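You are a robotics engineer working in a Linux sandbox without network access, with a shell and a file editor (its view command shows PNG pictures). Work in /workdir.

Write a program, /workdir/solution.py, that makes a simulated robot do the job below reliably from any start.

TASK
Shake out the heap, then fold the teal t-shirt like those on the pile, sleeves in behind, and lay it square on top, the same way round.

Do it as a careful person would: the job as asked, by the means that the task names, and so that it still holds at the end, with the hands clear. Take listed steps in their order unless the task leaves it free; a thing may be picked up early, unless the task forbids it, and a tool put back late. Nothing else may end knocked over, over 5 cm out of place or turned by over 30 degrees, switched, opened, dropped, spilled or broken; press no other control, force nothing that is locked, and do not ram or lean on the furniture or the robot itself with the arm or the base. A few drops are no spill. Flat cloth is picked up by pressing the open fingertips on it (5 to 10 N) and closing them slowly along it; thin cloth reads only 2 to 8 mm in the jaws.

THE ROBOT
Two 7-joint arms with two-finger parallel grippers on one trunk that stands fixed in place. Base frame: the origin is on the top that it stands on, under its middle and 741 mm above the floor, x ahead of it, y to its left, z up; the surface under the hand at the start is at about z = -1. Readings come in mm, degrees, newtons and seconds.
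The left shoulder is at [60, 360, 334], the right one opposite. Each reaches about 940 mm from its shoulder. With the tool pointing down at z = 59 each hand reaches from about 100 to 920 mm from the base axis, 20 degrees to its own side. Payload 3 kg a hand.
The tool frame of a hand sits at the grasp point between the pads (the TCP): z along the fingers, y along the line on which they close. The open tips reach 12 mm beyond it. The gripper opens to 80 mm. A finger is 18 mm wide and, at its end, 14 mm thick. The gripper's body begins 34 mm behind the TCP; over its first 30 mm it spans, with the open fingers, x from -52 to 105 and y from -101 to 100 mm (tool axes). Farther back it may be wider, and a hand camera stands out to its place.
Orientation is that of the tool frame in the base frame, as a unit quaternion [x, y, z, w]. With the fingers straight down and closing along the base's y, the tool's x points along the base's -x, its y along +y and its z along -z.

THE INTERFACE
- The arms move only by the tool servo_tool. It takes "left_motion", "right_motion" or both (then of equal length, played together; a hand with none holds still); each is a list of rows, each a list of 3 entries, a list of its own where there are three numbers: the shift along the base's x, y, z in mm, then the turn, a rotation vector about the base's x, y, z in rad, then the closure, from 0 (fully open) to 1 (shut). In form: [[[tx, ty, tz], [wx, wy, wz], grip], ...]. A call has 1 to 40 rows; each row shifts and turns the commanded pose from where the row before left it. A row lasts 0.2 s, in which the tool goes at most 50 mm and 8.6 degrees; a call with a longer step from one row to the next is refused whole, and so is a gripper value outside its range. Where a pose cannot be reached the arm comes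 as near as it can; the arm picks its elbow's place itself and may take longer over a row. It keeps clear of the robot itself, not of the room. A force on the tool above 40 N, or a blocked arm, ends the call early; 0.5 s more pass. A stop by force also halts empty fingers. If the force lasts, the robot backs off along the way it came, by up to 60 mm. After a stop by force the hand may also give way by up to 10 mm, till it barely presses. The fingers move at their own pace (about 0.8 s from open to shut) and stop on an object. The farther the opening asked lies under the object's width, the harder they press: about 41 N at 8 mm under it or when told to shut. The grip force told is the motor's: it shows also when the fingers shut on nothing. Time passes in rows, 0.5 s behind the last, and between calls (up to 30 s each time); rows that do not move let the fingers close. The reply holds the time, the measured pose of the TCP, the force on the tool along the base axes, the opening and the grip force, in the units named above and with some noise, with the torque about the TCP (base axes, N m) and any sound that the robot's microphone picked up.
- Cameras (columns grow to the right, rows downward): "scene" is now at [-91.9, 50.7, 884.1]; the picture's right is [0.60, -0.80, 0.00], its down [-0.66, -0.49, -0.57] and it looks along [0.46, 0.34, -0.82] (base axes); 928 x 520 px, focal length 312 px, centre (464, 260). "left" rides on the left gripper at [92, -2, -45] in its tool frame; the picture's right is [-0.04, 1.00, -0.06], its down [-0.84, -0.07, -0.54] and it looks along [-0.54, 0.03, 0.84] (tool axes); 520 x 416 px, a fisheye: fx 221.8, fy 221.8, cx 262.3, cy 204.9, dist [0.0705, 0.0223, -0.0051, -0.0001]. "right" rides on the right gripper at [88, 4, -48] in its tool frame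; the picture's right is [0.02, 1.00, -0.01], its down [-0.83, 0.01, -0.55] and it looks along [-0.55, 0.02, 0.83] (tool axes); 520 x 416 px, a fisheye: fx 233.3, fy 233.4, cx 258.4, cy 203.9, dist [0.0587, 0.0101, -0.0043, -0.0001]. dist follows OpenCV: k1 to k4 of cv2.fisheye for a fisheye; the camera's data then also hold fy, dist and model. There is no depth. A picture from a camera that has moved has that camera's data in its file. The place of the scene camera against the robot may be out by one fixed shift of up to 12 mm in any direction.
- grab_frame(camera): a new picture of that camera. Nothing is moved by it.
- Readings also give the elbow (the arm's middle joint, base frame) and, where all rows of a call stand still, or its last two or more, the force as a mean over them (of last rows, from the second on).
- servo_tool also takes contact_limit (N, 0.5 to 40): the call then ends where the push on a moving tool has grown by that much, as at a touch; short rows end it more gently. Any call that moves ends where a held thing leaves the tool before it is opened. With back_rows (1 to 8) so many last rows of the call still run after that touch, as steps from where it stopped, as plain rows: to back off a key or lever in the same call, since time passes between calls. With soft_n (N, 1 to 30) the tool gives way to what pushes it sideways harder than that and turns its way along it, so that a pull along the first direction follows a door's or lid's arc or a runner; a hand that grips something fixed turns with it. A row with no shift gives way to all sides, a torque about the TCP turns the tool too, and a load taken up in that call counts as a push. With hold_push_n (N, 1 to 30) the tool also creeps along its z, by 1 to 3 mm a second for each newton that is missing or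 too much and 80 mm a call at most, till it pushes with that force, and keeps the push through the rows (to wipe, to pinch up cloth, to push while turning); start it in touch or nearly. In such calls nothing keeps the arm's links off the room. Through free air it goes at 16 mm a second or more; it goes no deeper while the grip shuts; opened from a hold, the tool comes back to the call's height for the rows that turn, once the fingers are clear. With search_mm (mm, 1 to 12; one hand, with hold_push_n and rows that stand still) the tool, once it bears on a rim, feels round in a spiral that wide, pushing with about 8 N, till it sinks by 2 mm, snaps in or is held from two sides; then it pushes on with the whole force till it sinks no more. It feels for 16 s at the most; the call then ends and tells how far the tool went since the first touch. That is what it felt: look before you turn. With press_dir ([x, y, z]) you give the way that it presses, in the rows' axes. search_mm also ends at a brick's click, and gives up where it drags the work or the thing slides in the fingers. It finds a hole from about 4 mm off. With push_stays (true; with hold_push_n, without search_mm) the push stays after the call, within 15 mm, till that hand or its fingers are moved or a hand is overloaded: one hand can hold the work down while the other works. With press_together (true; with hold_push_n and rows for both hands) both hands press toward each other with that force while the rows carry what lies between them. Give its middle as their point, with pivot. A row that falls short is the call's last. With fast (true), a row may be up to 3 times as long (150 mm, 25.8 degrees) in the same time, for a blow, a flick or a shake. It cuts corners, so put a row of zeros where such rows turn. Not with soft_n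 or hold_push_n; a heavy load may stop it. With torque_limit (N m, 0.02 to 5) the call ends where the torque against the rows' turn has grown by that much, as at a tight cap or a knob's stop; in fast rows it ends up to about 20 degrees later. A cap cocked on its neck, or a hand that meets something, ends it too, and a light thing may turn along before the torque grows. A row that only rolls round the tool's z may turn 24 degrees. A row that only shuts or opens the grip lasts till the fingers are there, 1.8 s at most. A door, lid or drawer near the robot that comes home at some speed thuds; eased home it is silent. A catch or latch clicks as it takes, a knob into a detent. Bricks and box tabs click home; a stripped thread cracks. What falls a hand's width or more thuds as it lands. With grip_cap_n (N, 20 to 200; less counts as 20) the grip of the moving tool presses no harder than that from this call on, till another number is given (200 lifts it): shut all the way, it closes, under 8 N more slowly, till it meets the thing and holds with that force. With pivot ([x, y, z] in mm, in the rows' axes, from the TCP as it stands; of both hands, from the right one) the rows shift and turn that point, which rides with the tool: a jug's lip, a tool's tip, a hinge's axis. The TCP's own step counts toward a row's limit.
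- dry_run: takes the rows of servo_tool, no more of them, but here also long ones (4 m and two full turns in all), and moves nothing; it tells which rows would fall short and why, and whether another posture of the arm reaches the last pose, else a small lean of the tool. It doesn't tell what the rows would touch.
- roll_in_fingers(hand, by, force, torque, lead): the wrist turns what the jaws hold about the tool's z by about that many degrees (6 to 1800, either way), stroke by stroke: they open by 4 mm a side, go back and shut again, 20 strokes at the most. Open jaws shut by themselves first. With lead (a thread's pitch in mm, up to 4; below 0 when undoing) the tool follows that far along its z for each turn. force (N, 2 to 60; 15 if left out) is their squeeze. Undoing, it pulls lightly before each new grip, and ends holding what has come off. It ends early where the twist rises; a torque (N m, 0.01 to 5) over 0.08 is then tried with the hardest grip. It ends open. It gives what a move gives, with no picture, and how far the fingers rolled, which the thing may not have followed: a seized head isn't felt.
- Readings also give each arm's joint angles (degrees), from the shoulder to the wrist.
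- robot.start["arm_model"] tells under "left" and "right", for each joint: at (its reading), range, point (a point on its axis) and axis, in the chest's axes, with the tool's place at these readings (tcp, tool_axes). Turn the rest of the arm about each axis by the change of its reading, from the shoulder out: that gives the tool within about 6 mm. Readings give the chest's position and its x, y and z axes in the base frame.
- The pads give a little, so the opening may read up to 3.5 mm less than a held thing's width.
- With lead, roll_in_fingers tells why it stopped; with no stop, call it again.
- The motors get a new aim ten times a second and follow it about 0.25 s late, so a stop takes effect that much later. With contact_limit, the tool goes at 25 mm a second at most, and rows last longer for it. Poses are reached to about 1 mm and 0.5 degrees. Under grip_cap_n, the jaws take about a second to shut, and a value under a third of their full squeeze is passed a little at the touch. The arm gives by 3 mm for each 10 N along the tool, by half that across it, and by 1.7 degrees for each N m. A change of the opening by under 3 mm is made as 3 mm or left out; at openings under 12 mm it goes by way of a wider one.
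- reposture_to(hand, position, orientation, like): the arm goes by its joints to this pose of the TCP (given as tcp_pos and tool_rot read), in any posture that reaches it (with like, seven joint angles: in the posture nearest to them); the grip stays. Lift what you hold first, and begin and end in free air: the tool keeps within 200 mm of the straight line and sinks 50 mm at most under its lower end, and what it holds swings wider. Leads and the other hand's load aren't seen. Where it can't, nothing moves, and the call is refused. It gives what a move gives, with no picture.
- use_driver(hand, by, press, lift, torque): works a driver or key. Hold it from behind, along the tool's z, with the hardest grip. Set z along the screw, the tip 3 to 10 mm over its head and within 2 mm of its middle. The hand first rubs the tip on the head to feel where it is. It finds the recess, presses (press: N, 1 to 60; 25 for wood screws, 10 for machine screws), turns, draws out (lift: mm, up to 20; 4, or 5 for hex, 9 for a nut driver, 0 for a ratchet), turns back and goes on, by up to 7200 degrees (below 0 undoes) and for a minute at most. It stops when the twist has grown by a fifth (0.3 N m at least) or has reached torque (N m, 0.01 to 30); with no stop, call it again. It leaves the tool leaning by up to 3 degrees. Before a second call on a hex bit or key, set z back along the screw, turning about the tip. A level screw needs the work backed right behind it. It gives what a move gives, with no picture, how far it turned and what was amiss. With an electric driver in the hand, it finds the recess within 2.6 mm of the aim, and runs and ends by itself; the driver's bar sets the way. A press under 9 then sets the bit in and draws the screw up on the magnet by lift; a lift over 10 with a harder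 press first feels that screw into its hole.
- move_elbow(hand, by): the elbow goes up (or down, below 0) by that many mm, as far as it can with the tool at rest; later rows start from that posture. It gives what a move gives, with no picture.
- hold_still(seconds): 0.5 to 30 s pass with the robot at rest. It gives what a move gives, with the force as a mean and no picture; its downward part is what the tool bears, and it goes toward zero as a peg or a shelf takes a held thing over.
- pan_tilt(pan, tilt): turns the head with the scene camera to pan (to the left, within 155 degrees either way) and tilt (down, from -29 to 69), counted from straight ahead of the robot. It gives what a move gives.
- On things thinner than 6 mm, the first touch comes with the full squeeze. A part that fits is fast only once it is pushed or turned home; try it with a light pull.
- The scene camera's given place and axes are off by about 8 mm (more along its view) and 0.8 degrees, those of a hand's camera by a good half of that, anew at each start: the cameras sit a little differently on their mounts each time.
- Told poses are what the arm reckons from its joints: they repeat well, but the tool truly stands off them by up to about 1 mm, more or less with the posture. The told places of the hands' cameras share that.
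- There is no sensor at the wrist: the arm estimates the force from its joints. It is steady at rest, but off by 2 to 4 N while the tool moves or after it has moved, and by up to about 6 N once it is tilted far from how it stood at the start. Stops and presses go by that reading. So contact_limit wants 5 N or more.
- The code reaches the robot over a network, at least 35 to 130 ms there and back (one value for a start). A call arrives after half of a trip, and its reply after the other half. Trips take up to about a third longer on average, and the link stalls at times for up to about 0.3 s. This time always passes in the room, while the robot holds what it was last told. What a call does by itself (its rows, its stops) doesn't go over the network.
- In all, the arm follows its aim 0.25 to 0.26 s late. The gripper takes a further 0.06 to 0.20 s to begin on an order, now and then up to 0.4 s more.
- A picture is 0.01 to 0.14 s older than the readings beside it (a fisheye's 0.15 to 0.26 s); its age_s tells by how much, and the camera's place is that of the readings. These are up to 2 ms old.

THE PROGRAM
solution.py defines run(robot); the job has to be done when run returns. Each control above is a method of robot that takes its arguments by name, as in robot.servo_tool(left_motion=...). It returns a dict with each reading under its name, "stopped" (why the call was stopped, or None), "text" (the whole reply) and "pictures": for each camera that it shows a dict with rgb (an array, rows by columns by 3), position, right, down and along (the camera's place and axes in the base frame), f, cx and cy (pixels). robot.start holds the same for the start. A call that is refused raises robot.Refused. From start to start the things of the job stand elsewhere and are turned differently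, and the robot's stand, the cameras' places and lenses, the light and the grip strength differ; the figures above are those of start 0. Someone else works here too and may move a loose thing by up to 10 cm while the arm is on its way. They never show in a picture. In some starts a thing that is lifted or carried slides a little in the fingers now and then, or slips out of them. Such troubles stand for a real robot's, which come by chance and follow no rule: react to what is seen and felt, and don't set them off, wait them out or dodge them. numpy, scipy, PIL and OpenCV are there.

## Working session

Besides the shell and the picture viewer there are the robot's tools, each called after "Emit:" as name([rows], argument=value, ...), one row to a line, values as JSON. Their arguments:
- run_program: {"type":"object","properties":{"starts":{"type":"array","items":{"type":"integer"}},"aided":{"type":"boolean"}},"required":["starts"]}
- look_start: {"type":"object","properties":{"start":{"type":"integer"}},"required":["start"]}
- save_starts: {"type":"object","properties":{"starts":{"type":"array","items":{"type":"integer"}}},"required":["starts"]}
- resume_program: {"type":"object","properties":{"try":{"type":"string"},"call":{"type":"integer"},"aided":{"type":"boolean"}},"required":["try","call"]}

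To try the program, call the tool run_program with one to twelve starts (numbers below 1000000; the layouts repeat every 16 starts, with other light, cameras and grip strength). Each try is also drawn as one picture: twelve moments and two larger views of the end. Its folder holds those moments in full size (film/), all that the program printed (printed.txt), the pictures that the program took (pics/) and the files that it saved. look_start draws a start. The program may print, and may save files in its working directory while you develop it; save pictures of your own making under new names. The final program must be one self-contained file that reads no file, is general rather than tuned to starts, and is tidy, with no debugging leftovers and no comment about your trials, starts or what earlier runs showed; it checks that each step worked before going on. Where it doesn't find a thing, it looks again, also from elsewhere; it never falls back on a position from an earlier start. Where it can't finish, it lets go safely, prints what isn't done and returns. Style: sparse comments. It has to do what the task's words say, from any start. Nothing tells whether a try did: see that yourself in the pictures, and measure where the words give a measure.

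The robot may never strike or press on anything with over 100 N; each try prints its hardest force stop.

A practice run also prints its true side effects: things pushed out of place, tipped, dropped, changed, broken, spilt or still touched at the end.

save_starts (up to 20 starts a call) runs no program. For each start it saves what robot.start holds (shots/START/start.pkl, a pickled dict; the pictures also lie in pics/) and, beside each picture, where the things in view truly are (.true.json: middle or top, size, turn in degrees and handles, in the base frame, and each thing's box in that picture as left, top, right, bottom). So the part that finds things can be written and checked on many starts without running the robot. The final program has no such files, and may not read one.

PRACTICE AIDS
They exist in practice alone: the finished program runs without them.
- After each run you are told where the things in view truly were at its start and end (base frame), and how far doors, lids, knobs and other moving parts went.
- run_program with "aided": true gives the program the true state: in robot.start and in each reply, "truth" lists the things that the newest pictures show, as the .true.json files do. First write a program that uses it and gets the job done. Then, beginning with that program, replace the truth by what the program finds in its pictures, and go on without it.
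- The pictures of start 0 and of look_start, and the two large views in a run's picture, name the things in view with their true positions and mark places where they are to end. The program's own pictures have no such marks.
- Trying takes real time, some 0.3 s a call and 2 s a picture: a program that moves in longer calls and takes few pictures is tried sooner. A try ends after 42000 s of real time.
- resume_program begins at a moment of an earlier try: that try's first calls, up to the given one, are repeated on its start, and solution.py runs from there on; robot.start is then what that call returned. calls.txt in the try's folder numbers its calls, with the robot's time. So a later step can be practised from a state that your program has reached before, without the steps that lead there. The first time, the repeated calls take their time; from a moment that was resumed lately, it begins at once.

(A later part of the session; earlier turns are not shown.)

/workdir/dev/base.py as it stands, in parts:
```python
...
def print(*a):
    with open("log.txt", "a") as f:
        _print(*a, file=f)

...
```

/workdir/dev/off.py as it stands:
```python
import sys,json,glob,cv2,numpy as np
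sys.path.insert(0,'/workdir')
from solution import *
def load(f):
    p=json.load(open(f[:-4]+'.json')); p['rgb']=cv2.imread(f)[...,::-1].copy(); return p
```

Emit:
run_program(starts=[1000,1001,1002,1003,1004,1005,1006,1007,1008,1009,1010,1011])

```text
start 1000: the program ran to its end; ended at 351 s after 163 calls; force stops 0; side effects: none; picture: runs/096_start1000/film.png
truly, at the start (base frame, mm): teal t-shirt middle [411.0, 272.0, 23.0], its own corners (two of the hem, then the upper outer ends) [[337.0, 302.0, -7.0], [406.0, 279.0, -7.0], [413.0, 162.0, -7.0], [393.0, 365.0, -7.0]], the middle of its top edge [477.0, 216.0, -3.0], 21% lying open; hour marker middle [258.0, 497.0, 7.0], turned 81.0 degrees; quarter marker middle [264.0, 537.0, 7.0], turned 81.0 degrees; hour hand middle [312.0, 545.0, 9.0], turned 171.0 degrees; hour marker middle [217.0, 504.0, 7.0], turned 81.0 degrees; centre cap middle [364.0, 552.0, 10.0], turned 81.0 degrees; quarter marker middle [223.0, 543.0, 7.0], turned 81.0 degrees; hour marker middle [271.0, 576.0, 7.0], turned 81.0 degrees; hour marker middle [229.0, 583.0, 7.0], turned 81.0 degrees; hour marker middle [277.0, 616.0, 7.0], turned 81.0 degrees; clock parts board middle [349.0, 584.0, 0.0], turned -99.0 degrees; dial nut middle [373.0, 611.0, 9.0], turned 81.0 degrees; hour marker middle [235.0, 623.0, 7.0], turned 81.0 degrees; quarter marker middle [283.0, 656.0, 7.0], turned 81.0 degrees; quarter marker middle [241.0, 662.0, 7.0], turned 81.0 degrees; clock movement middle [448.0, 615.0, 23.0], turned -99.0 degrees
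truly, at the end (base frame, mm): teal t-shirt middle [48.0, 636.0, 34.0], its own corners (two of the hem, then the upper outer ends) [[146.0, 670.0, 33.0], [124.0, 578.0, 35.0], [95.0, 696.0, 21.0], [44.0, 606.0, 25.0]], the middle of its top edge [151.0, 614.0, 30.0], 27% lying open; quarter marker middle [241.0, 662.0, 7.0], turned 81.0 degrees; hour marker middle [235.0, 623.0, 7.0], turned 81.0 degrees; hour marker middle [248.0, 702.0, 7.0], turned 81.0 degrees; hour marker middle [229.0, 583.0, 7.0], turned 81.0 degrees; yellow towel middle [285.0, -401.0, 16.0], its own corners [[194.0, -349.0, 13.0], [239.0, -458.0, -8.0], [385.0, -401.0, -8.0], [235.0, -327.0, -8.0]], 19% lying open; quarter marker middle [223.0, 543.0, 7.0], turned 81.0 degrees; quarter marker middle [283.0, 656.0, 7.0], turned 81.0 degrees; hour marker middle [277.0, 616.0, 7.0], turned 81.0 degrees; hour marker middle [289.0, 695.0, 7.0], turned 81.0 degrees; hour marker middle [271.0, 576.0, 7.0], turned 81.0 degrees; hour marker middle [217.0, 504.0, 7.0], turned 81.0 degrees; quarter marker middle [264.0, 537.0, 7.0], turned 81.0 degrees; minute hand middle [330.0, 657.0, 9.0], turned 171.0 degrees; hour marker middle [258.0, 497.0, 7.0], turned 81.0 degrees; hour hand middle [312.0, 545.0, 9.0], turned 171.0 degrees
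The shirt lies folded on the pile.

start 1001: the program ran to its end; ended at 1249 s after 562 calls; force stops 0; side effects: none; picture: runs/096_start1001/film.png
truly, at the start (base frame, mm): teal t-shirt middle [447.0, 232.0, 32.0], its own corners (two of the hem, then the upper outer ends) [[370.0, 250.0, 1.0], [441.0, 237.0, 1.0], [465.0, 123.0, 1.0], [417.0, 321.0, 1.0]], the middle of its top edge [520.0, 186.0, 5.0], 20% lying open; centre cap middle [383.0, 494.0, 19.0], turned 82.0 degrees; hour hand middle [331.0, 487.0, 17.0], turned 172.0 degrees; dial nut middle [392.0, 553.0, 17.0], turned 82.0 degrees; quarter marker middle [284.0, 478.0, 16.0], turned 82.0 degrees; clock movement middle [466.0, 557.0, 32.0], turned -98.0 degrees; hour marker middle [278.0, 439.0, 16.0], turned 82.0 degrees; hour marker middle [289.0, 518.0, 16.0], turned 82.0 degrees; clock parts board middle [368.0, 526.0, 9.0], turned -98.0 degrees; hour marker middle [295.0, 557.0, 16.0], turned 82.0 degrees; rubber washer middle [401.0, 613.0, 16.0], turned 82.0 degrees; quarter marker middle [242.0, 484.0, 16.0], turned 82.0 degrees; minute hand middle [348.0, 599.0, 17.0], turned 172.0 degrees; hour marker middle [236.0, 445.0, 16.0], turned 82.0 degrees; hour marker middle [248.0, 524.0, 16.0], turned 82.0 degrees; quarter marker middle [301.0, 597.0, 16.0], turned 82.0 degrees
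truly, at the end (base frame, mm): teal t-shirt middle [69.0, 579.0, 40.0], its own corners (two of the hem, then the upper outer ends) [[180.0, 606.0, 33.0], [151.0, 499.0, 30.0], [115.0, 628.0, 28.0], [62.0, 539.0, 32.0]], the middle of its top edge [166.0, 552.0, 38.0], 26% lying open; folded teal t-shirt middle [74.0, 569.0, 21.0]; quarter marker middle [260.0, 603.0, 16.0], turned 82.0 degrees; hour marker middle [265.0, 643.0, 16.0], turned 82.0 degrees; hour marker middle [254.0, 563.0, 16.0], turned 82.0 degrees; hour marker middle [248.0, 524.0, 16.0], turned 82.0 degrees; yellow towel middle [314.0, -460.0, 26.0], its own corners [[223.0, -406.0, 25.0], [268.0, -517.0, 1.0], [413.0, -458.0, 1.0], [264.0, -386.0, 1.0]], 19% lying open; quarter marker middle [242.0, 484.0, 16.0], turned 82.0 degrees; quarter marker middle [301.0, 597.0, 16.0], turned 82.0 degrees; hour marker middle [307.0, 637.0, 16.0], turned 82.0 degrees; hour marker middle [295.0, 557.0, 16.0], turned 82.0 degrees; hour marker middle [289.0, 518.0, 16.0], turned 82.0 degrees; hour marker middle [236.0, 445.0, 16.0], turned 82.0 degrees; quarter marker middle [284.0, 478.0, 16.0], turned 82.0 degrees; minute hand middle [348.0, 599.0, 17.0], turned 172.0 degrees; hour marker middle [278.0, 439.0, 16.0], turned 82.0 degrees
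Setback in shaking out and halving the shirt: the cloth slipped out of the fingers
Setback in shaking out and halving the shirt: the cloth slipped out of the fingers
Setback in shaking out and halving the shirt: the cloth slipped out of the fingers
The shirt lies folded on the pile.

start 1002: the program ran to its end; ended at 313 s after 149 calls; force stops 0; side effects: none; picture: runs/096_start1002/film.png
truly, at the start (base frame, mm): teal t-shirt middle [331.0, 378.0, 22.0], its own corners (two of the hem, then the upper outer ends) [[256.0, 353.0, -9.0], [324.0, 380.0, -9.0], [404.0, 295.0, -9.0], [259.0, 438.0, -9.0]], the middle of its top edge [418.0, 378.0, -5.0], 21% lying open; centre cap middle [214.0, 629.0, 9.0], turned 99.0 degrees; clock movement middle [275.0, 714.0, 22.0], turned -81.0 degrees; dial nut middle [205.0, 688.0, 7.0], turned 99.0 degrees; hour hand middle [167.0, 607.0, 7.0], turned -171.0 degrees; clock parts board middle [190.0, 655.0, -1.0], turned -81.0 degrees; hour marker middle [130.0, 545.0, 6.0], turned 99.0 degrees; quarter marker middle [124.0, 585.0, 6.0], turned 99.0 degrees; rubber washer middle [196.0, 747.0, 6.0], turned 99.0 degrees; hour marker middle [118.0, 624.0, 6.0], turned 99.0 degrees; hour marker middle [112.0, 664.0, 6.0], turned 99.0 degrees; minute hand middle [150.0, 719.0, 7.0], turned -171.0 degrees; hour marker middle [88.0, 539.0, 6.0], turned 99.0 degrees; quarter marker middle [82.0, 579.0, 6.0], turned 99.0 degrees; quarter marker middle [106.0, 703.0, 6.0], turned 99.0 degrees; hour marker middle [76.0, 618.0, 6.0], turned 99.0 degrees
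truly, at the end (base frame, mm): teal t-shirt middle [-107.0, 647.0, 32.0], its own corners (two of the hem, then the upper outer ends) [[-30.0, 704.0, 30.0], [-30.0, 596.0, 35.0], [-100.0, 702.0, 21.0], [-73.0, 624.0, 29.0]], the middle of its top edge [-4.0, 661.0, 33.0], 25% lying open; folded teal t-shirt middle [-93.0, 652.0, 14.0]; folded teal t-shirt middle [-88.0, 660.0, -2.0]; hour marker middle [58.0, 737.0, 6.0], turned 99.0 degrees; quarter marker middle [64.0, 697.0, 6.0], turned 99.0 degrees; hour marker middle [70.0, 658.0, 6.0], turned 99.0 degrees; hour marker middle [76.0, 618.0, 6.0], turned 99.0 degrees; hour marker middle [100.0, 743.0, 6.0], turned 99.0 degrees; quarter marker middle [106.0, 703.0, 6.0], turned 99.0 degrees; hour marker middle [112.0, 664.0, 6.0], turned 99.0 degrees; quarter marker middle [82.0, 579.0, 6.0], turned 99.0 degrees; hour marker middle [118.0, 624.0, 6.0], turned 99.0 degrees; yellow towel middle [425.0, -306.0, 11.0], its own corners [[320.0, -287.0, 5.0], [398.0, -372.0, -9.0], [519.0, -274.0, -9.0], [354.0, -248.0, -9.0]], 19% lying open; hour marker middle [88.0, 539.0, 6.0], turned 99.0 degrees; quarter marker middle [124.0, 585.0, 6.0], turned 99.0 degrees; minute hand middle [150.0, 719.0, 7.0], turned -171.0 degrees
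The shirt lies folded on the pile.

start 1003: the program ran to its end; ended at 318 s after 145 calls; force stops 0; side effects: none; picture: runs/096_start1003/film.png
truly, at the start (base frame, mm): teal t-shirt middle [338.0, 477.0, 23.0], its own corners (two of the hem, then the upper outer ends) [[262.0, 454.0, -7.0], [330.0, 479.0, -7.0], [409.0, 393.0, -8.0], [267.0, 539.0, -8.0]], the middle of its top edge [424.0, 475.0, -4.0], 20% lying open; yellow towel middle [474.0, -248.0, 15.0], its own corners [[369.0, -233.0, 13.0], [453.0, -318.0, -8.0], [566.0, -209.0, -8.0], [399.0, -198.0, -8.0]], 19% lying open
truly, at the end (base frame, mm): teal t-shirt middle [-134.0, 619.0, 31.0], its own corners (two of the hem, then the upper outer ends) [[-62.0, 699.0, 34.0], [-42.0, 568.0, 35.0], [-122.0, 664.0, 23.0], [-106.0, 584.0, 30.0]], the middle of its top edge [-24.0, 645.0, 31.0], 28% lying open; folded teal t-shirt middle [-119.0, 640.0, 14.0]; folded teal t-shirt middle [-115.0, 647.0, -1.0]; quarter marker middle [29.0, 720.0, 7.0], turned 103.0 degrees; hour marker middle [20.0, 758.0, 7.0], turned 103.0 degrees; hour marker middle [38.0, 681.0, 7.0], turned 103.0 degrees; hour marker middle [48.0, 642.0, 7.0], turned 103.0 degrees; quarter marker middle [57.0, 603.0, 7.0], turned 103.0 degrees; quarter marker middle [70.0, 729.0, 7.0], turned 103.0 degrees; hour marker middle [61.0, 768.0, 7.0], turned 103.0 degrees; hour marker middle [79.0, 690.0, 7.0], turned 103.0 degrees; hour marker middle [89.0, 651.0, 7.0], turned 103.0 degrees; hour marker middle [66.0, 564.0, 7.0], turned 103.0 degrees; quarter marker middle [98.0, 613.0, 7.0], turned 103.0 degrees; minute hand middle [113.0, 748.0, 8.0], turned -167.0 degrees; hour marker middle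 [107.0, 574.0, 7.0], turned 103.0 degrees
The shirt lies folded on the pile.

start 1004: the program ran to its end; ended at 300 s after 144 calls; force stops 0; side effects: none; picture: runs/096_start1004/film.png
truly, at the start (base frame, mm): teal t-shirt middle [369.0, 353.0, 30.0], its own corners (two of the hem, then the upper outer ends) [[294.0, 326.0, 0.0], [361.0, 355.0, 0.0], [443.0, 272.0, -1.0], [295.0, 411.0, -1.0]], the middle of its top edge [455.0, 354.0, 3.0], 20% lying open; centre cap middle [293.0, 626.0, 17.0], turned 94.0 degrees; clock movement middle [361.0, 706.0, 30.0], turned -86.0 degrees; hour hand middle [244.0, 609.0, 15.0], turned -176.0 degrees; dial nut middle [289.0, 686.0, 16.0], turned 94.0 degrees; hour marker middle [202.0, 550.0, 14.0], turned 94.0 degrees; quarter marker middle [199.0, 590.0, 14.0], turned 94.0 degrees; clock parts board middle [271.0, 655.0, 7.0], turned -86.0 degrees; hour marker middle [197.0, 630.0, 14.0], turned 94.0 degrees; rubber washer middle [285.0, 746.0, 14.0], turned 94.0 degrees; hour marker middle [160.0, 547.0, 14.0], turned 94.0 degrees; hour marker middle [194.0, 669.0, 14.0], turned 94.0 degrees; quarter marker middle [158.0, 587.0, 14.0], turned 94.0 degrees; minute hand middle [236.0, 721.0, 15.0], turned -176.0 degrees; hour marker middle [155.0, 627.0, 14.0], turned 94.0 degrees
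truly, at the end (base frame, mm): teal t-shirt middle [-23.0, 648.0, 38.0], its own corners (two of the hem, then the upper outer ends) [[65.0, 716.0, 38.0], [64.0, 637.0, 35.0], [3.0, 710.0, 26.0], [-16.0, 610.0, 33.0]], the middle of its top edge [87.0, 667.0, 36.0], 27% lying open; folded teal t-shirt middle [-14.0, 654.0, 20.0]; folded teal t-shirt middle [-9.0, 661.0, 6.0]; quarter marker middle [149.0, 706.0, 14.0], turned 94.0 degrees; hour marker middle [146.0, 746.0, 14.0], turned 94.0 degrees; hour marker middle [152.0, 667.0, 14.0], turned 94.0 degrees; hour marker middle [155.0, 627.0, 14.0], turned 94.0 degrees; quarter marker middle [191.0, 709.0, 14.0], turned 94.0 degrees; hour marker middle [188.0, 749.0, 14.0], turned 94.0 degrees; quarter marker middle [158.0, 587.0, 14.0], turned 94.0 degrees; hour marker middle [194.0, 669.0, 14.0], turned 94.0 degrees; hour marker middle [197.0, 630.0, 14.0], turned 94.0 degrees; yellow towel middle [430.0, -320.0, 23.0], its own corners [[329.0, -289.0, 20.0], [398.0, -386.0, -1.0], [527.0, -297.0, -1.0], [364.0, -259.0, -1.0]], 19% lying open; hour marker middle [160.0, 547.0, 14.0], turned 94.0 degrees; quarter marker middle [199.0, 590.0, 14.0], turned 94.0 degrees; minute hand middle [236.0, 721.0, 15.0], turned -176.0 degrees
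The shirt lies folded on the pile.

start 1005: the program ran to its end; ended at 306 s after 144 calls; force stops 0; side effects: none; picture: runs/096_start1005/film.png
truly, at the start (base frame, mm): teal t-shirt middle [387.0, 326.0, 28.0], its own corners (two of the hem, then the upper outer ends) [[309.0, 343.0, -2.0], [381.0, 332.0, -2.0], [407.0, 218.0, -3.0], [355.0, 415.0, -3.0]], the middle of its top edge [461.0, 282.0, 1.0], 21% lying open; centre cap middle [366.0, 610.0, 15.0], turned 83.0 degrees; hour hand middle [314.0, 601.0, 13.0], turned 173.0 degrees; dial nut middle [373.0, 669.0, 14.0], turned 83.0 degrees; quarter marker middle [267.0, 591.0, 12.0], turned 83.0 degrees; hour marker middle [262.0, 551.0, 12.0], turned 83.0 degrees; hour marker middle [272.0, 631.0, 12.0], turned 83.0 degrees; clock movement middle [447.0, 676.0, 28.0], turned -97.0 degrees; clock parts board middle [349.0, 642.0, 5.0], turned -97.0 degrees; hour marker middle [276.0, 670.0, 12.0], turned 83.0 degrees; quarter marker middle [225.0, 596.0, 12.0], turned 83.0 degrees; rubber washer middle [380.0, 729.0, 12.0], turned 83.0 degrees; hour marker middle [221.0, 556.0, 12.0], turned 83.0 degrees; hour marker middle [230.0, 636.0, 12.0], turned 83.0 degrees; minute hand middle [327.0, 714.0, 13.0], turned 173.0 degrees; quarter marker middle [281.0, 710.0, 12.0], turned 83.0 degrees
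truly, at the end (base frame, mm): teal t-shirt middle [47.0, 634.0, 37.0], its own corners (two of the hem, then the upper outer ends) [[134.0, 660.0, 33.0], [119.0, 566.0, 38.0], [81.0, 671.0, 25.0], [56.0, 586.0, 33.0]], the middle of its top edge [149.0, 614.0, 35.0], 25% lying open; folded teal t-shirt middle [60.0, 629.0, 20.0]; hour marker middle [234.0, 675.0, 12.0], turned 83.0 degrees; hour marker middle [230.0, 636.0, 12.0], turned 83.0 degrees; quarter marker middle [239.0, 715.0, 12.0], turned 83.0 degrees; quarter marker middle [225.0, 596.0, 12.0], turned 83.0 degrees; hour marker middle [244.0, 755.0, 12.0], turned 83.0 degrees; hour marker middle [221.0, 556.0, 12.0], turned 83.0 degrees; hour marker middle [276.0, 670.0, 12.0], turned 83.0 degrees; hour marker middle [272.0, 631.0, 12.0], turned 83.0 degrees; quarter marker middle [281.0, 710.0, 12.0], turned 83.0 degrees; yellow towel middle [325.0, -346.0, 20.0], its own corners [[232.0, -296.0, 18.0], [282.0, -404.0, -3.0], [425.0, -341.0, -3.0], [272.0, -273.0, -3.0]], 19% lying open; quarter marker middle [267.0, 591.0, 12.0], turned 83.0 degrees; hour marker middle [285.0, 750.0, 12.0], turned 83.0 degrees; hour marker middle [262.0, 551.0, 12.0], turned 83.0 degrees; hour hand middle [314.0, 601.0, 13.0], turned 173.0 degrees
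The shirt lies folded on the pile.

start 1006: the program ran to its end; ended at 319 s after 146 calls; force stops 0; side effects: none; picture: runs/096_start1006/film.png
truly, at the start (base frame, mm): teal t-shirt middle [290.0, 431.0, 22.0], its own corners (two of the hem, then the upper outer ends) [[212.0, 418.0, -8.0], [283.0, 434.0, -8.0], [351.0, 339.0, -9.0], [227.0, 501.0, -9.0]], the middle of its top edge [376.0, 419.0, -5.0], 20% lying open; centre cap middle [237.0, 627.0, 9.0], turned 98.0 degrees; hour marker middle [151.0, 544.0, 6.0], turned 98.0 degrees; hour hand middle [189.0, 606.0, 7.0], turned -172.0 degrees; quarter marker middle [146.0, 584.0, 6.0], turned 98.0 degrees; hour marker middle [109.0, 539.0, 6.0], turned 98.0 degrees; hour marker middle [140.0, 624.0, 6.0], turned 98.0 degrees; quarter marker middle [104.0, 578.0, 6.0], turned 98.0 degrees; dial nut middle [229.0, 686.0, 8.0], turned 98.0 degrees; clock parts board middle [213.0, 654.0, -1.0], turned -82.0 degrees; clock movement middle [299.0, 711.0, 22.0], turned -82.0 degrees; hour marker middle [99.0, 618.0, 6.0], turned 98.0 degrees; hour marker middle [135.0, 663.0, 6.0], turned 98.0 degrees; hour marker middle [93.0, 658.0, 6.0], turned 98.0 degrees
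truly, at the end (base frame, mm): teal t-shirt middle [-75.0, 566.0, 31.0], its own corners (two of the hem, then the upper outer ends) [[13.0, 636.0, 26.0], [17.0, 525.0, 29.0], [-55.0, 616.0, 18.0], [-58.0, 536.0, 23.0]], the middle of its top edge [33.0, 569.0, 29.0], 25% lying open; folded teal t-shirt middle [-60.0, 564.0, 13.0]; hour marker middle [93.0, 658.0, 6.0], turned 98.0 degrees; hour marker middle [99.0, 618.0, 6.0], turned 98.0 degrees; quarter marker middle [88.0, 697.0, 6.0], turned 98.0 degrees; quarter marker middle [104.0, 578.0, 6.0], turned 98.0 degrees; hour marker middle [82.0, 737.0, 6.0], turned 98.0 degrees; hour marker middle [109.0, 539.0, 6.0], turned 98.0 degrees; hour marker middle [135.0, 663.0, 6.0], turned 98.0 degrees; hour marker middle [140.0, 624.0, 6.0], turned 98.0 degrees; quarter marker middle [129.0, 703.0, 6.0], turned 98.0 degrees; quarter marker middle [146.0, 584.0, 6.0], turned 98.0 degrees; hour marker middle [124.0, 743.0, 6.0], turned 98.0 degrees; hour marker middle [151.0, 544.0, 6.0], turned 98.0 degrees; yellow towel middle [434.0, -311.0, 11.0], its own corners [[330.0, -290.0, 6.0], [406.0, -377.0, -9.0], [529.0, -281.0, -9.0], [364.0, -252.0, -9.0]], 20% lying open; hour hand middle [189.0, 606.0, 7.0], turned -172.0 degrees
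The shirt lies folded on the pile.

start 1007: the program ran to its end; ended at 298 s after 140 calls; force stops 0; side effects: none; picture: runs/096_start1007/film.png
truly, at the start (base frame, mm): teal t-shirt middle [418.0, 235.0, 30.0], its own corners (two of the hem, then the upper outer ends) [[339.0, 243.0, -1.0], [412.0, 239.0, -1.0], [451.0, 129.0, -1.0], [376.0, 319.0, -1.0]], the middle of its top edge [497.0, 199.0, 3.0], 21% lying open; clock movement middle [446.0, 514.0, 30.0], turned -98.0 degrees; dial nut middle [371.0, 509.0, 15.0], turned 82.0 degrees; rubber washer middle [379.0, 569.0, 14.0], turned 82.0 degrees; centre cap middle [363.0, 450.0, 17.0], turned 82.0 degrees; minute hand middle [327.0, 554.0, 15.0], turned 172.0 degrees; clock parts board middle [347.0, 482.0, 7.0], turned -98.0 degrees; hour hand middle [312.0, 442.0, 15.0], turned 172.0 degrees; quarter marker middle [280.0, 552.0, 14.0], turned 82.0 degrees; hour marker middle [275.0, 512.0, 14.0], turned 82.0 degrees; hour marker middle [286.0, 592.0, 14.0], turned 82.0 degrees; hour marker middle [269.0, 473.0, 14.0], turned 82.0 degrees; clock leaflet middle [644.0, 692.0, 131.0], turned -99.0 degrees; quarter marker middle [264.0, 433.0, 14.0], turned 82.0 degrees; quarter marker middle [239.0, 558.0, 14.0], turned 82.0 degrees; hour marker middle [233.0, 518.0, 14.0], turned 82.0 degrees
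truly, at the end (base frame, mm): teal t-shirt middle [45.0, 563.0, 40.0], its own corners (two of the hem, then the upper outer ends) [[139.0, 593.0, 44.0], [115.0, 519.0, 38.0], [78.0, 613.0, 27.0], [49.0, 536.0, 38.0]], the middle of its top edge [150.0, 546.0, 38.0], 24% lying open; folded teal t-shirt middle [60.0, 568.0, 22.0]; folded teal t-shirt middle [67.0, 575.0, 6.0]; hour marker middle [244.0, 597.0, 14.0], turned 82.0 degrees; quarter marker middle [239.0, 558.0, 14.0], turned 82.0 degrees; hour marker middle [233.0, 518.0, 14.0], turned 82.0 degrees; yellow towel middle [280.0, -487.0, 22.0], its own corners [[189.0, -433.0, 20.0], [234.0, -543.0, -1.0], [380.0, -487.0, -1.0], [230.0, -412.0, -1.0]], 19% lying open; hour marker middle [228.0, 478.0, 14.0], turned 82.0 degrees; hour marker middle [286.0, 592.0, 14.0], turned 82.0 degrees; quarter marker middle [280.0, 552.0, 14.0], turned 82.0 degrees; hour marker middle [275.0, 512.0, 14.0], turned 82.0 degrees; quarter marker middle [222.0, 439.0, 14.0], turned 82.0 degrees; hour marker middle [269.0, 473.0, 14.0], turned 82.0 degrees; hour marker middle [217.0, 399.0, 14.0], turned 82.0 degrees; minute hand middle [327.0, 554.0, 15.0], turned 172.0 degrees; quarter marker middle [264.0, 433.0, 14.0], turned 82.0 degrees
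The shirt lies folded on the pile.

start 1008: the program ran to its end; ended at 305 s after 138 calls; force stops 0; side effects: none; picture: runs/096_start1008/film.png
truly, at the start (base frame, mm): teal t-shirt middle [365.0, 460.0, 31.0], its own corners (two of the hem, then the upper outer ends) [[289.0, 437.0, 0.0], [357.0, 462.0, 0.0], [436.0, 376.0, 0.0], [294.0, 522.0, 0.0]], the middle of its top edge [451.0, 458.0, 4.0], 21% lying open; centre cap middle [239.0, 645.0, 18.0], turned 101.0 degrees; clock movement middle [296.0, 733.0, 31.0], turned -79.0 degrees; hour hand middle [192.0, 622.0, 16.0], turned -169.0 degrees; dial nut middle [227.0, 704.0, 16.0], turned 101.0 degrees; clock parts board middle [214.0, 671.0, 8.0], turned -79.0 degrees; yellow towel middle [488.0, -278.0, 23.0], its own corners [[384.0, -259.0, 21.0], [464.0, -347.0, 0.0], [582.0, -244.0, 0.0], [415.0, -225.0, 0.0]], 19% lying open; rubber washer middle [216.0, 763.0, 15.0], turned 101.0 degrees; minute hand middle [171.0, 733.0, 16.0], turned -169.0 degrees
truly, at the end (base frame, mm): teal t-shirt middle [-91.0, 626.0, 40.0], its own corners (two of the hem, then the upper outer ends) [[-34.0, 720.0, 39.0], [2.0, 628.0, 35.0], [-81.0, 658.0, 30.0], [-70.0, 590.0, 31.0]], the middle of its top edge [4.0, 682.0, 39.0], 27% lying open; folded teal t-shirt middle [-76.0, 628.0, 22.0]; quarter marker middle [86.0, 708.0, 15.0], turned 101.0 degrees; hour marker middle [79.0, 747.0, 15.0], turned 101.0 degrees; hour marker middle [94.0, 668.0, 15.0], turned 101.0 degrees; hour marker middle [101.0, 629.0, 15.0], turned 101.0 degrees; quarter marker middle [109.0, 590.0, 15.0], turned 101.0 degrees; quarter marker middle [128.0, 715.0, 15.0], turned 101.0 degrees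; hour marker middle [120.0, 755.0, 15.0], turned 101.0 degrees; hour marker middle [135.0, 676.0, 15.0], turned 101.0 degrees; hour marker middle [143.0, 637.0, 15.0], turned 101.0 degrees; hour marker middle [117.0, 550.0, 15.0], turned 101.0 degrees; quarter marker middle [150.0, 598.0, 15.0], turned 101.0 degrees; minute hand middle [171.0, 733.0, 16.0], turned -169.0 degrees; yellow towel middle [488.0, -278.0, 23.0], its own corners [[384.0, -259.0, 21.0], [464.0, -347.0, 0.0], [582.0, -244.0, 0.0], [415.0, -225.0, 0.0]], 19% lying open; hour marker middle [158.0, 558.0, 15.0], turned 101.0 degrees
The shirt lies folded on the pile.

start 1009: the program ran to its end; ended at 288 s after 140 calls; force stops 0; side effects: none; picture: runs/096_start1009/film.png
truly, at the start (base frame, mm): teal t-shirt middle [388.0, 414.0, 27.0], its own corners (two of the hem, then the upper outer ends) [[314.0, 386.0, -4.0], [380.0, 416.0, -4.0], [465.0, 336.0, -4.0], [312.0, 471.0, -4.0]], the middle of its top edge [474.0, 419.0, 0.0], 21% lying open; centre cap middle [272.0, 620.0, 14.0], turned 96.0 degrees; clock movement middle [336.0, 703.0, 26.0], turned -84.0 degrees; hour hand middle [224.0, 600.0, 12.0], turned -174.0 degrees; dial nut middle [265.0, 680.0, 12.0], turned 96.0 degrees
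truly, at the end (base frame, mm): teal t-shirt middle [-55.0, 561.0, 37.0], its own corners (two of the hem, then the upper outer ends) [[34.0, 628.0, 37.0], [32.0, 521.0, 41.0], [-35.0, 625.0, 26.0], [-44.0, 524.0, 35.0]], the middle of its top edge [51.0, 581.0, 41.0], 27% lying open; folded teal t-shirt middle [-33.0, 568.0, 20.0]; hour marker middle [129.0, 655.0, 10.0], turned 96.0 degrees; hour marker middle [134.0, 615.0, 10.0], turned 96.0 degrees; quarter marker middle [125.0, 694.0, 10.0], turned 96.0 degrees; quarter marker middle [138.0, 575.0, 10.0], turned 96.0 degrees; hour marker middle [121.0, 734.0, 10.0], turned 96.0 degrees; hour marker middle [143.0, 535.0, 10.0], turned 96.0 degrees; hour marker middle [171.0, 659.0, 10.0], turned 96.0 degrees; hour marker middle [176.0, 619.0, 10.0], turned 96.0 degrees; quarter marker middle [167.0, 699.0, 10.0], turned 96.0 degrees; quarter marker middle [180.0, 580.0, 10.0], turned 96.0 degrees; yellow towel middle [448.0, -320.0, 19.0], its own corners [[346.0, -293.0, 17.0], [418.0, -387.0, -4.0], [544.0, -293.0, -4.0], [379.0, -261.0, -4.0]], 19% lying open; hour marker middle [162.0, 739.0, 10.0], turned 96.0 degrees; hour marker middle [184.0, 540.0, 10.0], turned 96.0 degrees; hour hand middle [224.0, 600.0, 12.0], turned -174.0 degrees
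The shirt lies folded on the pile.

start 1010: the program ran to its end; ended at 315 s after 143 calls; force stops 0; side effects: none; picture: runs/096_start1010/film.png
truly, at the start (base frame, mm): teal t-shirt middle [291.0, 349.0, 30.0], its own corners (two of the hem, then the upper outer ends) [[216.0, 376.0, 0.0], [286.0, 356.0, 0.0], [298.0, 239.0, -1.0], [271.0, 442.0, -1.0]], the middle of its top edge [359.0, 296.0, 3.0], 21% lying open; centre cap middle [288.0, 632.0, 17.0], turned 90.0 degrees; clock movement middle [361.0, 707.0, 30.0], turned -90.0 degrees; hour hand middle [238.0, 618.0, 15.0], turned 180.0 degrees; dial nut middle [288.0, 692.0, 16.0], turned 90.0 degrees; hour marker middle [191.0, 562.0, 14.0], turned 90.0 degrees; clock parts board middle [268.0, 662.0, 7.0], turned -90.0 degrees; quarter marker middle [192.0, 602.0, 14.0], turned 90.0 degrees; hour marker middle [192.0, 642.0, 14.0], turned 90.0 degrees; rubber washer middle [288.0, 752.0, 14.0], turned 90.0 degrees; hour marker middle [192.0, 682.0, 14.0], turned 90.0 degrees; minute hand middle [238.0, 731.0, 15.0], turned 180.0 degrees
truly, at the end (base frame, mm): teal t-shirt middle [-29.0, 643.0, 39.0], its own corners (two of the hem, then the upper outer ends) [[64.0, 692.0, 40.0], [47.0, 589.0, 38.0], [15.0, 690.0, 26.0], [-15.0, 614.0, 37.0]], the middle of its top edge [82.0, 627.0, 37.0], 28% lying open; folded teal t-shirt middle [-18.0, 632.0, 21.0]; hour marker middle [150.0, 683.0, 14.0], turned 90.0 degrees; quarter marker middle [150.0, 723.0, 14.0], turned 90.0 degrees; hour marker middle [150.0, 643.0, 14.0], turned 90.0 degrees; hour marker middle [150.0, 763.0, 14.0], turned 90.0 degrees; quarter marker middle [150.0, 603.0, 14.0], turned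 90.0 degrees; hour marker middle [149.0, 563.0, 14.0], turned 90.0 degrees; hour marker middle [192.0, 682.0, 14.0], turned 90.0 degrees; yellow towel middle [354.0, -322.0, 22.0], its own corners [[257.0, -282.0, 21.0], [317.0, -385.0, -1.0], [453.0, -306.0, -1.0], [293.0, -256.0, -1.0]], 19% lying open; quarter marker middle [192.0, 722.0, 14.0], turned 90.0 degrees; hour marker middle [192.0, 642.0, 14.0], turned 90.0 degrees; hour marker middle [192.0, 762.0, 14.0], turned 90.0 degrees; quarter marker middle [192.0, 602.0, 14.0], turned 90.0 degrees; hour marker middle [191.0, 562.0, 14.0], turned 90.0 degrees; minute hand middle [238.0, 731.0, 15.0], turned 180.0 degrees
The shirt lies folded on the pile.

start 1011: the program ran to its end; ended at 266 s after 128 calls; force stops 0; side effects: none; picture: runs/096_start1011/film.png
truly, at the start (base frame, mm): teal t-shirt middle [516.0, 381.0, 27.0], its own corners (two of the hem, then the upper outer ends) [[438.0, 365.0, -3.0], [509.0, 383.0, -3.0], [579.0, 290.0, -4.0], [451.0, 449.0, -4.0]], the middle of its top edge [602.0, 370.0, 0.0], 21% lying open; hour marker middle [306.0, 581.0, 11.0], turned 92.0 degrees; hour marker middle [348.0, 582.0, 11.0], turned 92.0 degrees; quarter marker middle [305.0, 621.0, 11.0], turned 92.0 degrees; quarter marker middle [347.0, 622.0, 11.0], turned 92.0 degrees; hour marker middle [304.0, 661.0, 11.0], turned 92.0 degrees; hour marker middle [346.0, 662.0, 11.0], turned 92.0 degrees; hour hand middle [392.0, 639.0, 12.0], turned -178.0 degrees; centre cap middle [442.0, 655.0, 14.0], turned 92.0 degrees; hour marker middle [303.0, 701.0, 11.0], turned 92.0 degrees; hour marker middle [345.0, 702.0, 11.0], turned 92.0 degrees; clock parts board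 middle [421.0, 684.0, 4.0], turned -88.0 degrees; folded teal t-shirt middle [128.0, 649.0, 25.0]; quarter marker middle [301.0, 741.0, 11.0], turned 92.0 degrees; quarter marker middle [343.0, 742.0, 11.0], turned 92.0 degrees; dial nut middle [440.0, 715.0, 13.0], turned 92.0 degrees
truly, at the end (base frame, mm): teal t-shirt middle [104.0, 648.0, 37.0], its own corners (two of the hem, then the upper outer ends) [[199.0, 700.0, 37.0], [185.0, 598.0, 31.0], [138.0, 687.0, 28.0], [111.0, 609.0, 33.0]], the middle of its top edge [216.0, 638.0, 36.0], 26% lying open; folded teal t-shirt middle [128.0, 649.0, 19.0]; folded teal t-shirt middle [134.0, 655.0, 3.0]; hour marker middle [303.0, 701.0, 11.0], turned 92.0 degrees; quarter marker middle [301.0, 741.0, 11.0], turned 92.0 degrees; hour marker middle [304.0, 661.0, 11.0], turned 92.0 degrees; quarter marker middle [305.0, 621.0, 11.0], turned 92.0 degrees; hour marker middle [345.0, 702.0, 11.0], turned 92.0 degrees; quarter marker middle [343.0, 742.0, 11.0], turned 92.0 degrees; hour marker middle [306.0, 581.0, 11.0], turned 92.0 degrees; hour marker middle [346.0, 662.0, 11.0], turned 92.0 degrees; quarter marker middle [347.0, 622.0, 11.0], turned 92.0 degrees; hour marker middle [348.0, 582.0, 11.0], turned 92.0 degrees; yellow towel middle [449.0, -322.0, 20.0], its own corners [[353.0, -278.0, 17.0], [408.0, -383.0, -4.0], [548.0, -312.0, -4.0], [392.0, -252.0, -4.0]], 19% lying open; minute hand middle [389.0, 752.0, 12.0], turned -178.0 degrees; hour hand middle [392.0, 639.0, 12.0], turned -178.0 degrees
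The shirt lies folded on the pile.
```

```bash
cd /workdir; python3 dev/ev.py 096 4; sed -n 1,75p runs/096_start1001/calls.txt | cut -c1-170
```

```text
1000 pile 209x180 thick 21 print [ 2. -7.] shown 0.96 extent [-113.  -88.] [115. 104.]
1001 pile 209x182 thick 21 print [-1.  3.] shown 0.97 extent [-108.  -84.] [107. 100.]
1002 pile 211x182 thick 19 print [2. 1.] shown 0.94 extent [-116.  -91.] [103.  85.]
1003 pile 212x183 thick 22 print [ -2. -18.] shown 0.98 extent [-123. -117.] [105.  86.]
1004 pile 211x182 thick 18 print [ 5. -7.] shown 0.99 extent [-110.  -97.] [118.  88.]
1005 pile 211x184 thick 19 print [ 7. -4.] shown 0.92 extent [-112.  -93.] [103.  92.]
1006 pile 211x184 thick 20 print [1. 7.] shown 0.95 extent [-118.  -87.] [106.  89.]
1007 pile 211x182 thick 24 print [11. -7.] shown 0.88 extent [-114.  -93.] [105.  84.]
1008 pile 210x181 thick 19 print [-1.  7.] shown 0.99 extent [-114.  -93.] [111.  94.]
1009 pile 211x184 thick 23 print [ -6. -12.] shown 0.94 extent [-120.  -98.] [103.  91.]
1010 pile 213x185 thick 20 print [3. 5.] shown 0.98 extent [-119.  -92.] [117. 107.]
1011 pile 210x183 thick 21 print [ 0. -3.] shown 0.89 extent [-130. -102.] [103.  85.]
1 1.4 s pan_tilt
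2 3.2 s servo_tool
3 5.0 s servo_tool
4 6.1 s hold_still
5 6.2 s grab_frame
6 9.1 s servo_tool
7 13.5 s servo_tool
8 14.9 s servo_tool
9 18.9 s servo_tool
10 21.3 s reposture_to
11 22.4 s hold_still
12 22.5 s grab_frame
13 24.4 s servo_tool
14 25.6 s hold_still
15 25.7 s grab_frame
16 27.5 s servo_tool
17 28.6 s hold_still
18 28.7 s grab_frame
19 32.2 s servo_tool
20 33.7 s reposture_to
21 36.8 s servo_tool
22 37.9 s hold_still
23 38.0 s grab_frame
24 42.0 s servo_tool
25 44.8 s servo_tool
26 45.9 s hold_still
27 46.0 s grab_frame
28 48.7 s servo_tool
29 52.8 s servo_tool
30 53.9 s hold_still
31 54.0 s grab_frame
32 58.7 s servo_tool
33 60.7 s servo_tool
34 62.5 s servo_tool
35 72.4 s servo_tool
36 73.8 s servo_tool
37 77.2 s servo_tool
38 79.8 s reposture_to
39 83.8 s servo_tool
40 85.0 s servo_tool
41 85.8 s servo_tool
42 88.8 s servo_tool
43 89.8 s servo_tool
44 91.6 s servo_tool
45 95.3 s servo_tool
46 96.7 s servo_tool
47 98.3 s servo_tool
48 103.1 s servo_tool
49 104.5 s reposture_to
50 105.3 s servo_tool
51 106.1 s servo_tool
52 106.9 s servo_tool
53 107.8 s servo_tool
54 109.6 s servo_tool
55 113.2 s servo_tool
56 114.3 s reposture_to
57 115.4 s hold_still
58 115.5 s grab_frame
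59 117.6 s servo_tool
60 120.7 s servo_tool
61 121.8 s hold_still
62 121.9 s grab_frame
63 125.4 s servo_tool
64 128.5 s servo_tool
65 133.9 s servo_tool
66 135.6 s servo_tool
67 138.0 s servo_tool
68 139.5 s reposture_to
69 142.0 s servo_tool
70 142.8 s servo_tool
71 144.5 s servo_tool
72 146.9 s servo_tool
73 152.0 s servo_tool
74 153.7 s servo_tool
75 154.9 s servo_tool
```

View /tmp/a.png

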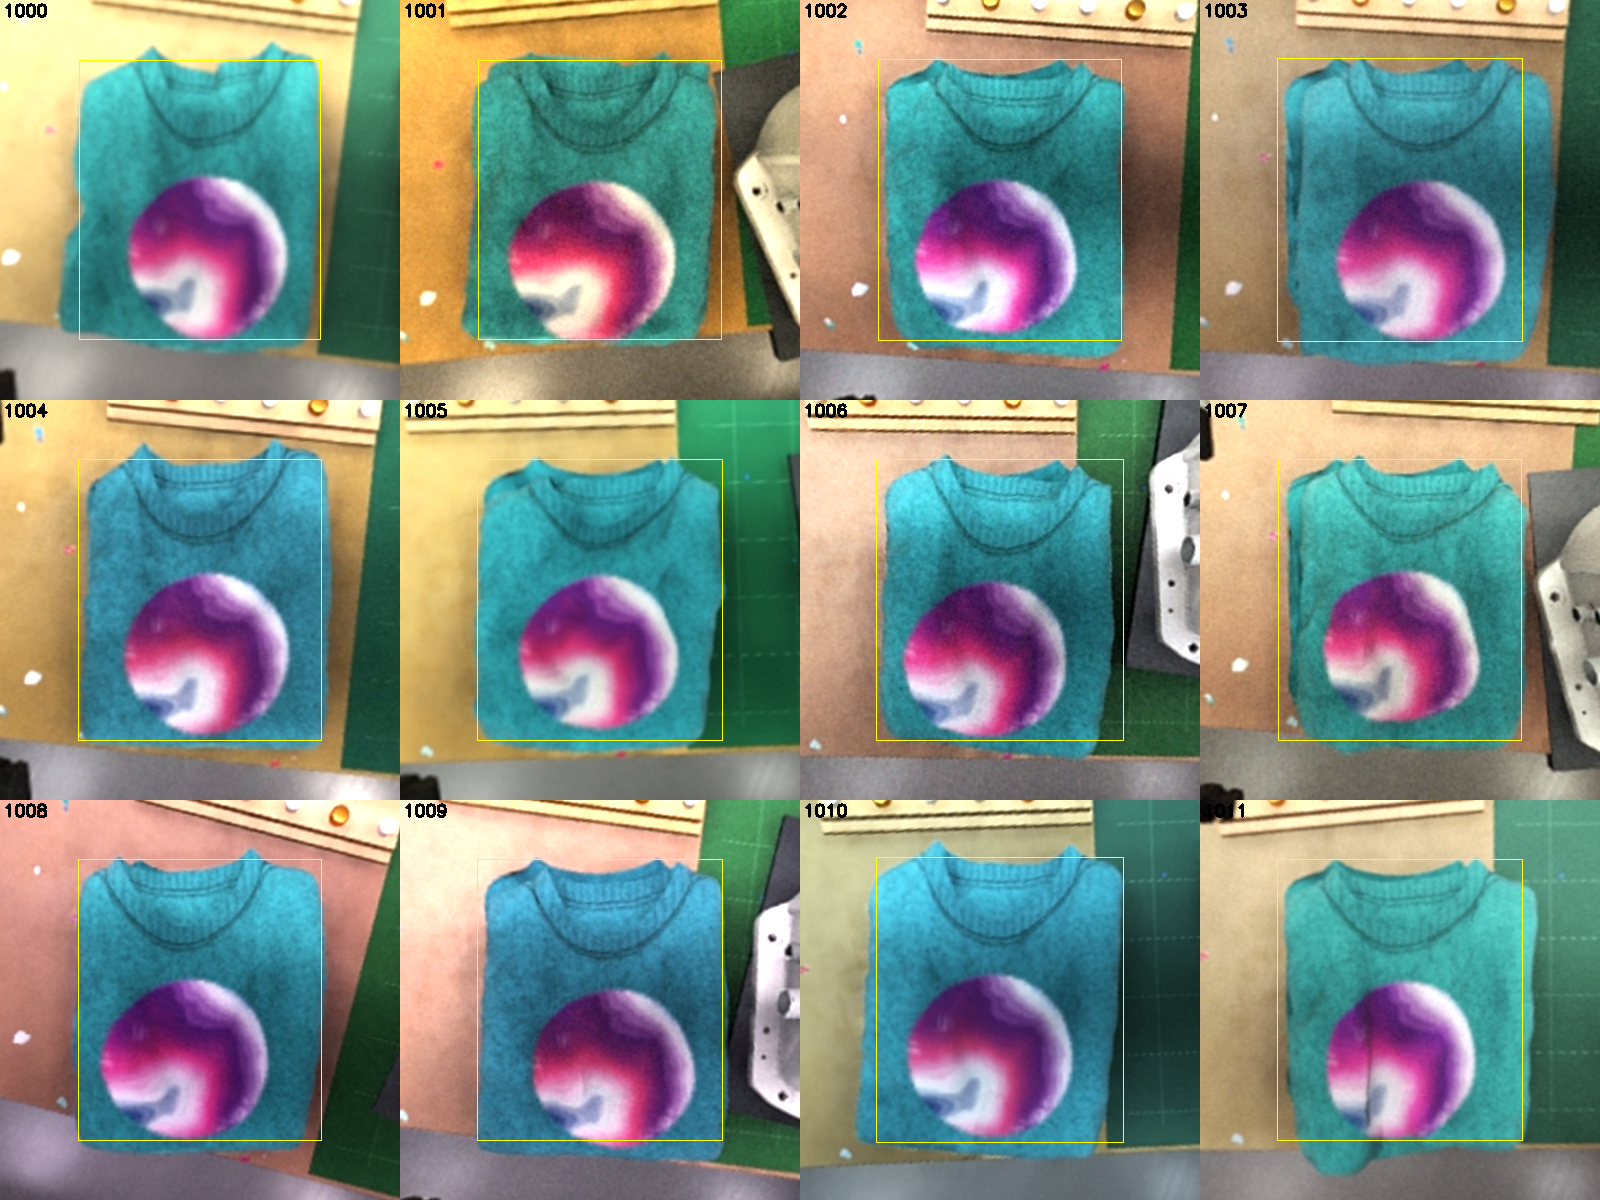

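```bash
cd /workdir && ls runs/096_start1001 runs/096_start1001/pics | head -20; python3 - <<'E'
for s in (1001,1000,1007):
    L=[l.split() for l in open(f'/workdir/runs/096_start{s}/calls.txt') if l[0].isdigit()]
    t0=0; out=[]
    for l in L[:(330 if s==1001 else 62)]:
        t=float(l[1]); k={'servo_tool':'','hold_still':'h','grab_frame':'G','reposture_to':'R'}.get(l[3],'?')
        out.append((f'\n[{l[0]}]' if k=='G' else '' if k=='h' else f'{k}{t-t0:.1f}')); t0=t
    print(s,' '.join(out[22:]))
E
```

```text
runs/096_start1001:
calls.txt
film
film.png
pics
printed.txt
solution.py

runs/096_start1001/pics:
000_left.json
000_left.png
000_right.json
000_right.png
000_scene.json
000_scene.png
006_right.json
006_right.png
015_left.json
015_left.png
019_left.json
1001 
[23] 4.0 2.8  
[27] 2.7 4.1  
[31] 4.7 2.0 1.8 9.9 1.4 3.4 R2.6 4.0 1.2 0.8 3.0 1.0 1.8 3.7 1.4 1.6 4.8 R1.4 0.8 0.8 0.8 0.9 1.8 3.6 R1.1  
[58] 2.1 3.1  
[62] 3.5 3.1 5.4 1.7 2.4 R1.5 2.5 0.8 1.7 2.4 5.1 1.7 1.2 3.1 3.1  
[79] 3.3 4.4 3.0 3.0 1.2 R1.9 R1.7 2.2 3.8 1.6 2.9  
[92]  
[94] 1.3 3.0 2.0 3.0 3.6 1.4 1.6 4.0 3.6 R0.8  
[106] 2.0 1.8  
[110] 3.5 3.1 5.3 1.5 2.0 2.5 0.8 1.6 2.4 5.0 1.7 1.3 2.9 3.1 R1.0  
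[127] 2.0 3.0  
[131] 3.5 1.4 4.2 5.1 1.4 3.0 1.9 0.8 1.6 2.4 5.0 1.2 1.4 3.2 3.0  
[148] 2.0 3.0  
[152] 10.0 2.0 3.0 4.8 5.6 1.4 3.5 1.4 0.8 3.0 R1.8 1.1 2.0 3.7 1.5 1.6 3.8 0.9 0.8 0.8 0.8 3.6 R1.1  
[177] 2.1 1.9  
[181] 3.4 3.1 5.2 1.4 2.0 2.0 0.8 1.7 2.4 5.0 1.8 1.2 3.0 3.0 R0.9  
[198] 2.1 3.0  
[202] 3.4 1.8 9.3 1.4 3.1 R1.6 4.3 0.9 1.5 2.4 5.0 1.4 1.2 2.9 3.0  
[219] 2.1 3.1  
[223] 3.4 2.6 5.7 1.4 3.0 2.9 0.8 1.7 2.4 5.1 1.9 1.2 2.8 3.0  
[239] 2.2 3.0  
[243] 3.4 2.0 2.6 9.9 1.4 4.2 1.6 0.8 1.5 2.4 5.2 1.2 1.9 3.2 R3.8 3.0  
[261] 2.0 3.1  
[265] 3.5 2.0 3.7 6.7 1.4 3.0 1.5 0.8 1.4 2.4 5.2 1.8 1.8 3.8 R2.3 R3.9 3.0  
[284] 2.1 1.9  
[288] 3.4 2.2 3.8 10.4 1.5 2.6 1.4 0.8 1.3 0.8 1.6 2.4 5.2 1.2 1.8 3.0 R3.8 3.0  
[308] 2.0 1.9  
[312] 3.4 3.0 9.4 1.6 2.2 3.6 0.8 1.7 2.4 5.1 1.2 1.2 3.0 3.1  
[328] 3.3 4.2
1000 
[23] 3.7 2.6  
[27] 2.1 4.5  
[31] 8.9 2.0 3.0 9.3 1.5 3.9 R2.6 3.4 0.8 1.6 2.4 5.0 1.4 1.2 3.1 3.0  
[49] 3.2 4.2 3.0 2.9 1.4 R1.8 R0.9 2.1 3.6 1.6 3.0  
[62]
1007 
[23] 3.8 2.6  
[27] 2.4 4.7  
[31] 4.8 2.0 1.7 10.0 1.5 3.5 R2.5 3.7 0.8 1.6 2.3 5.0 1.7 1.3 3.0 2.9  
[49] 3.4 4.2 2.9 3.0 1.4 R1.8 R0.9 2.2 3.5 1.6 2.8  
[62]
```

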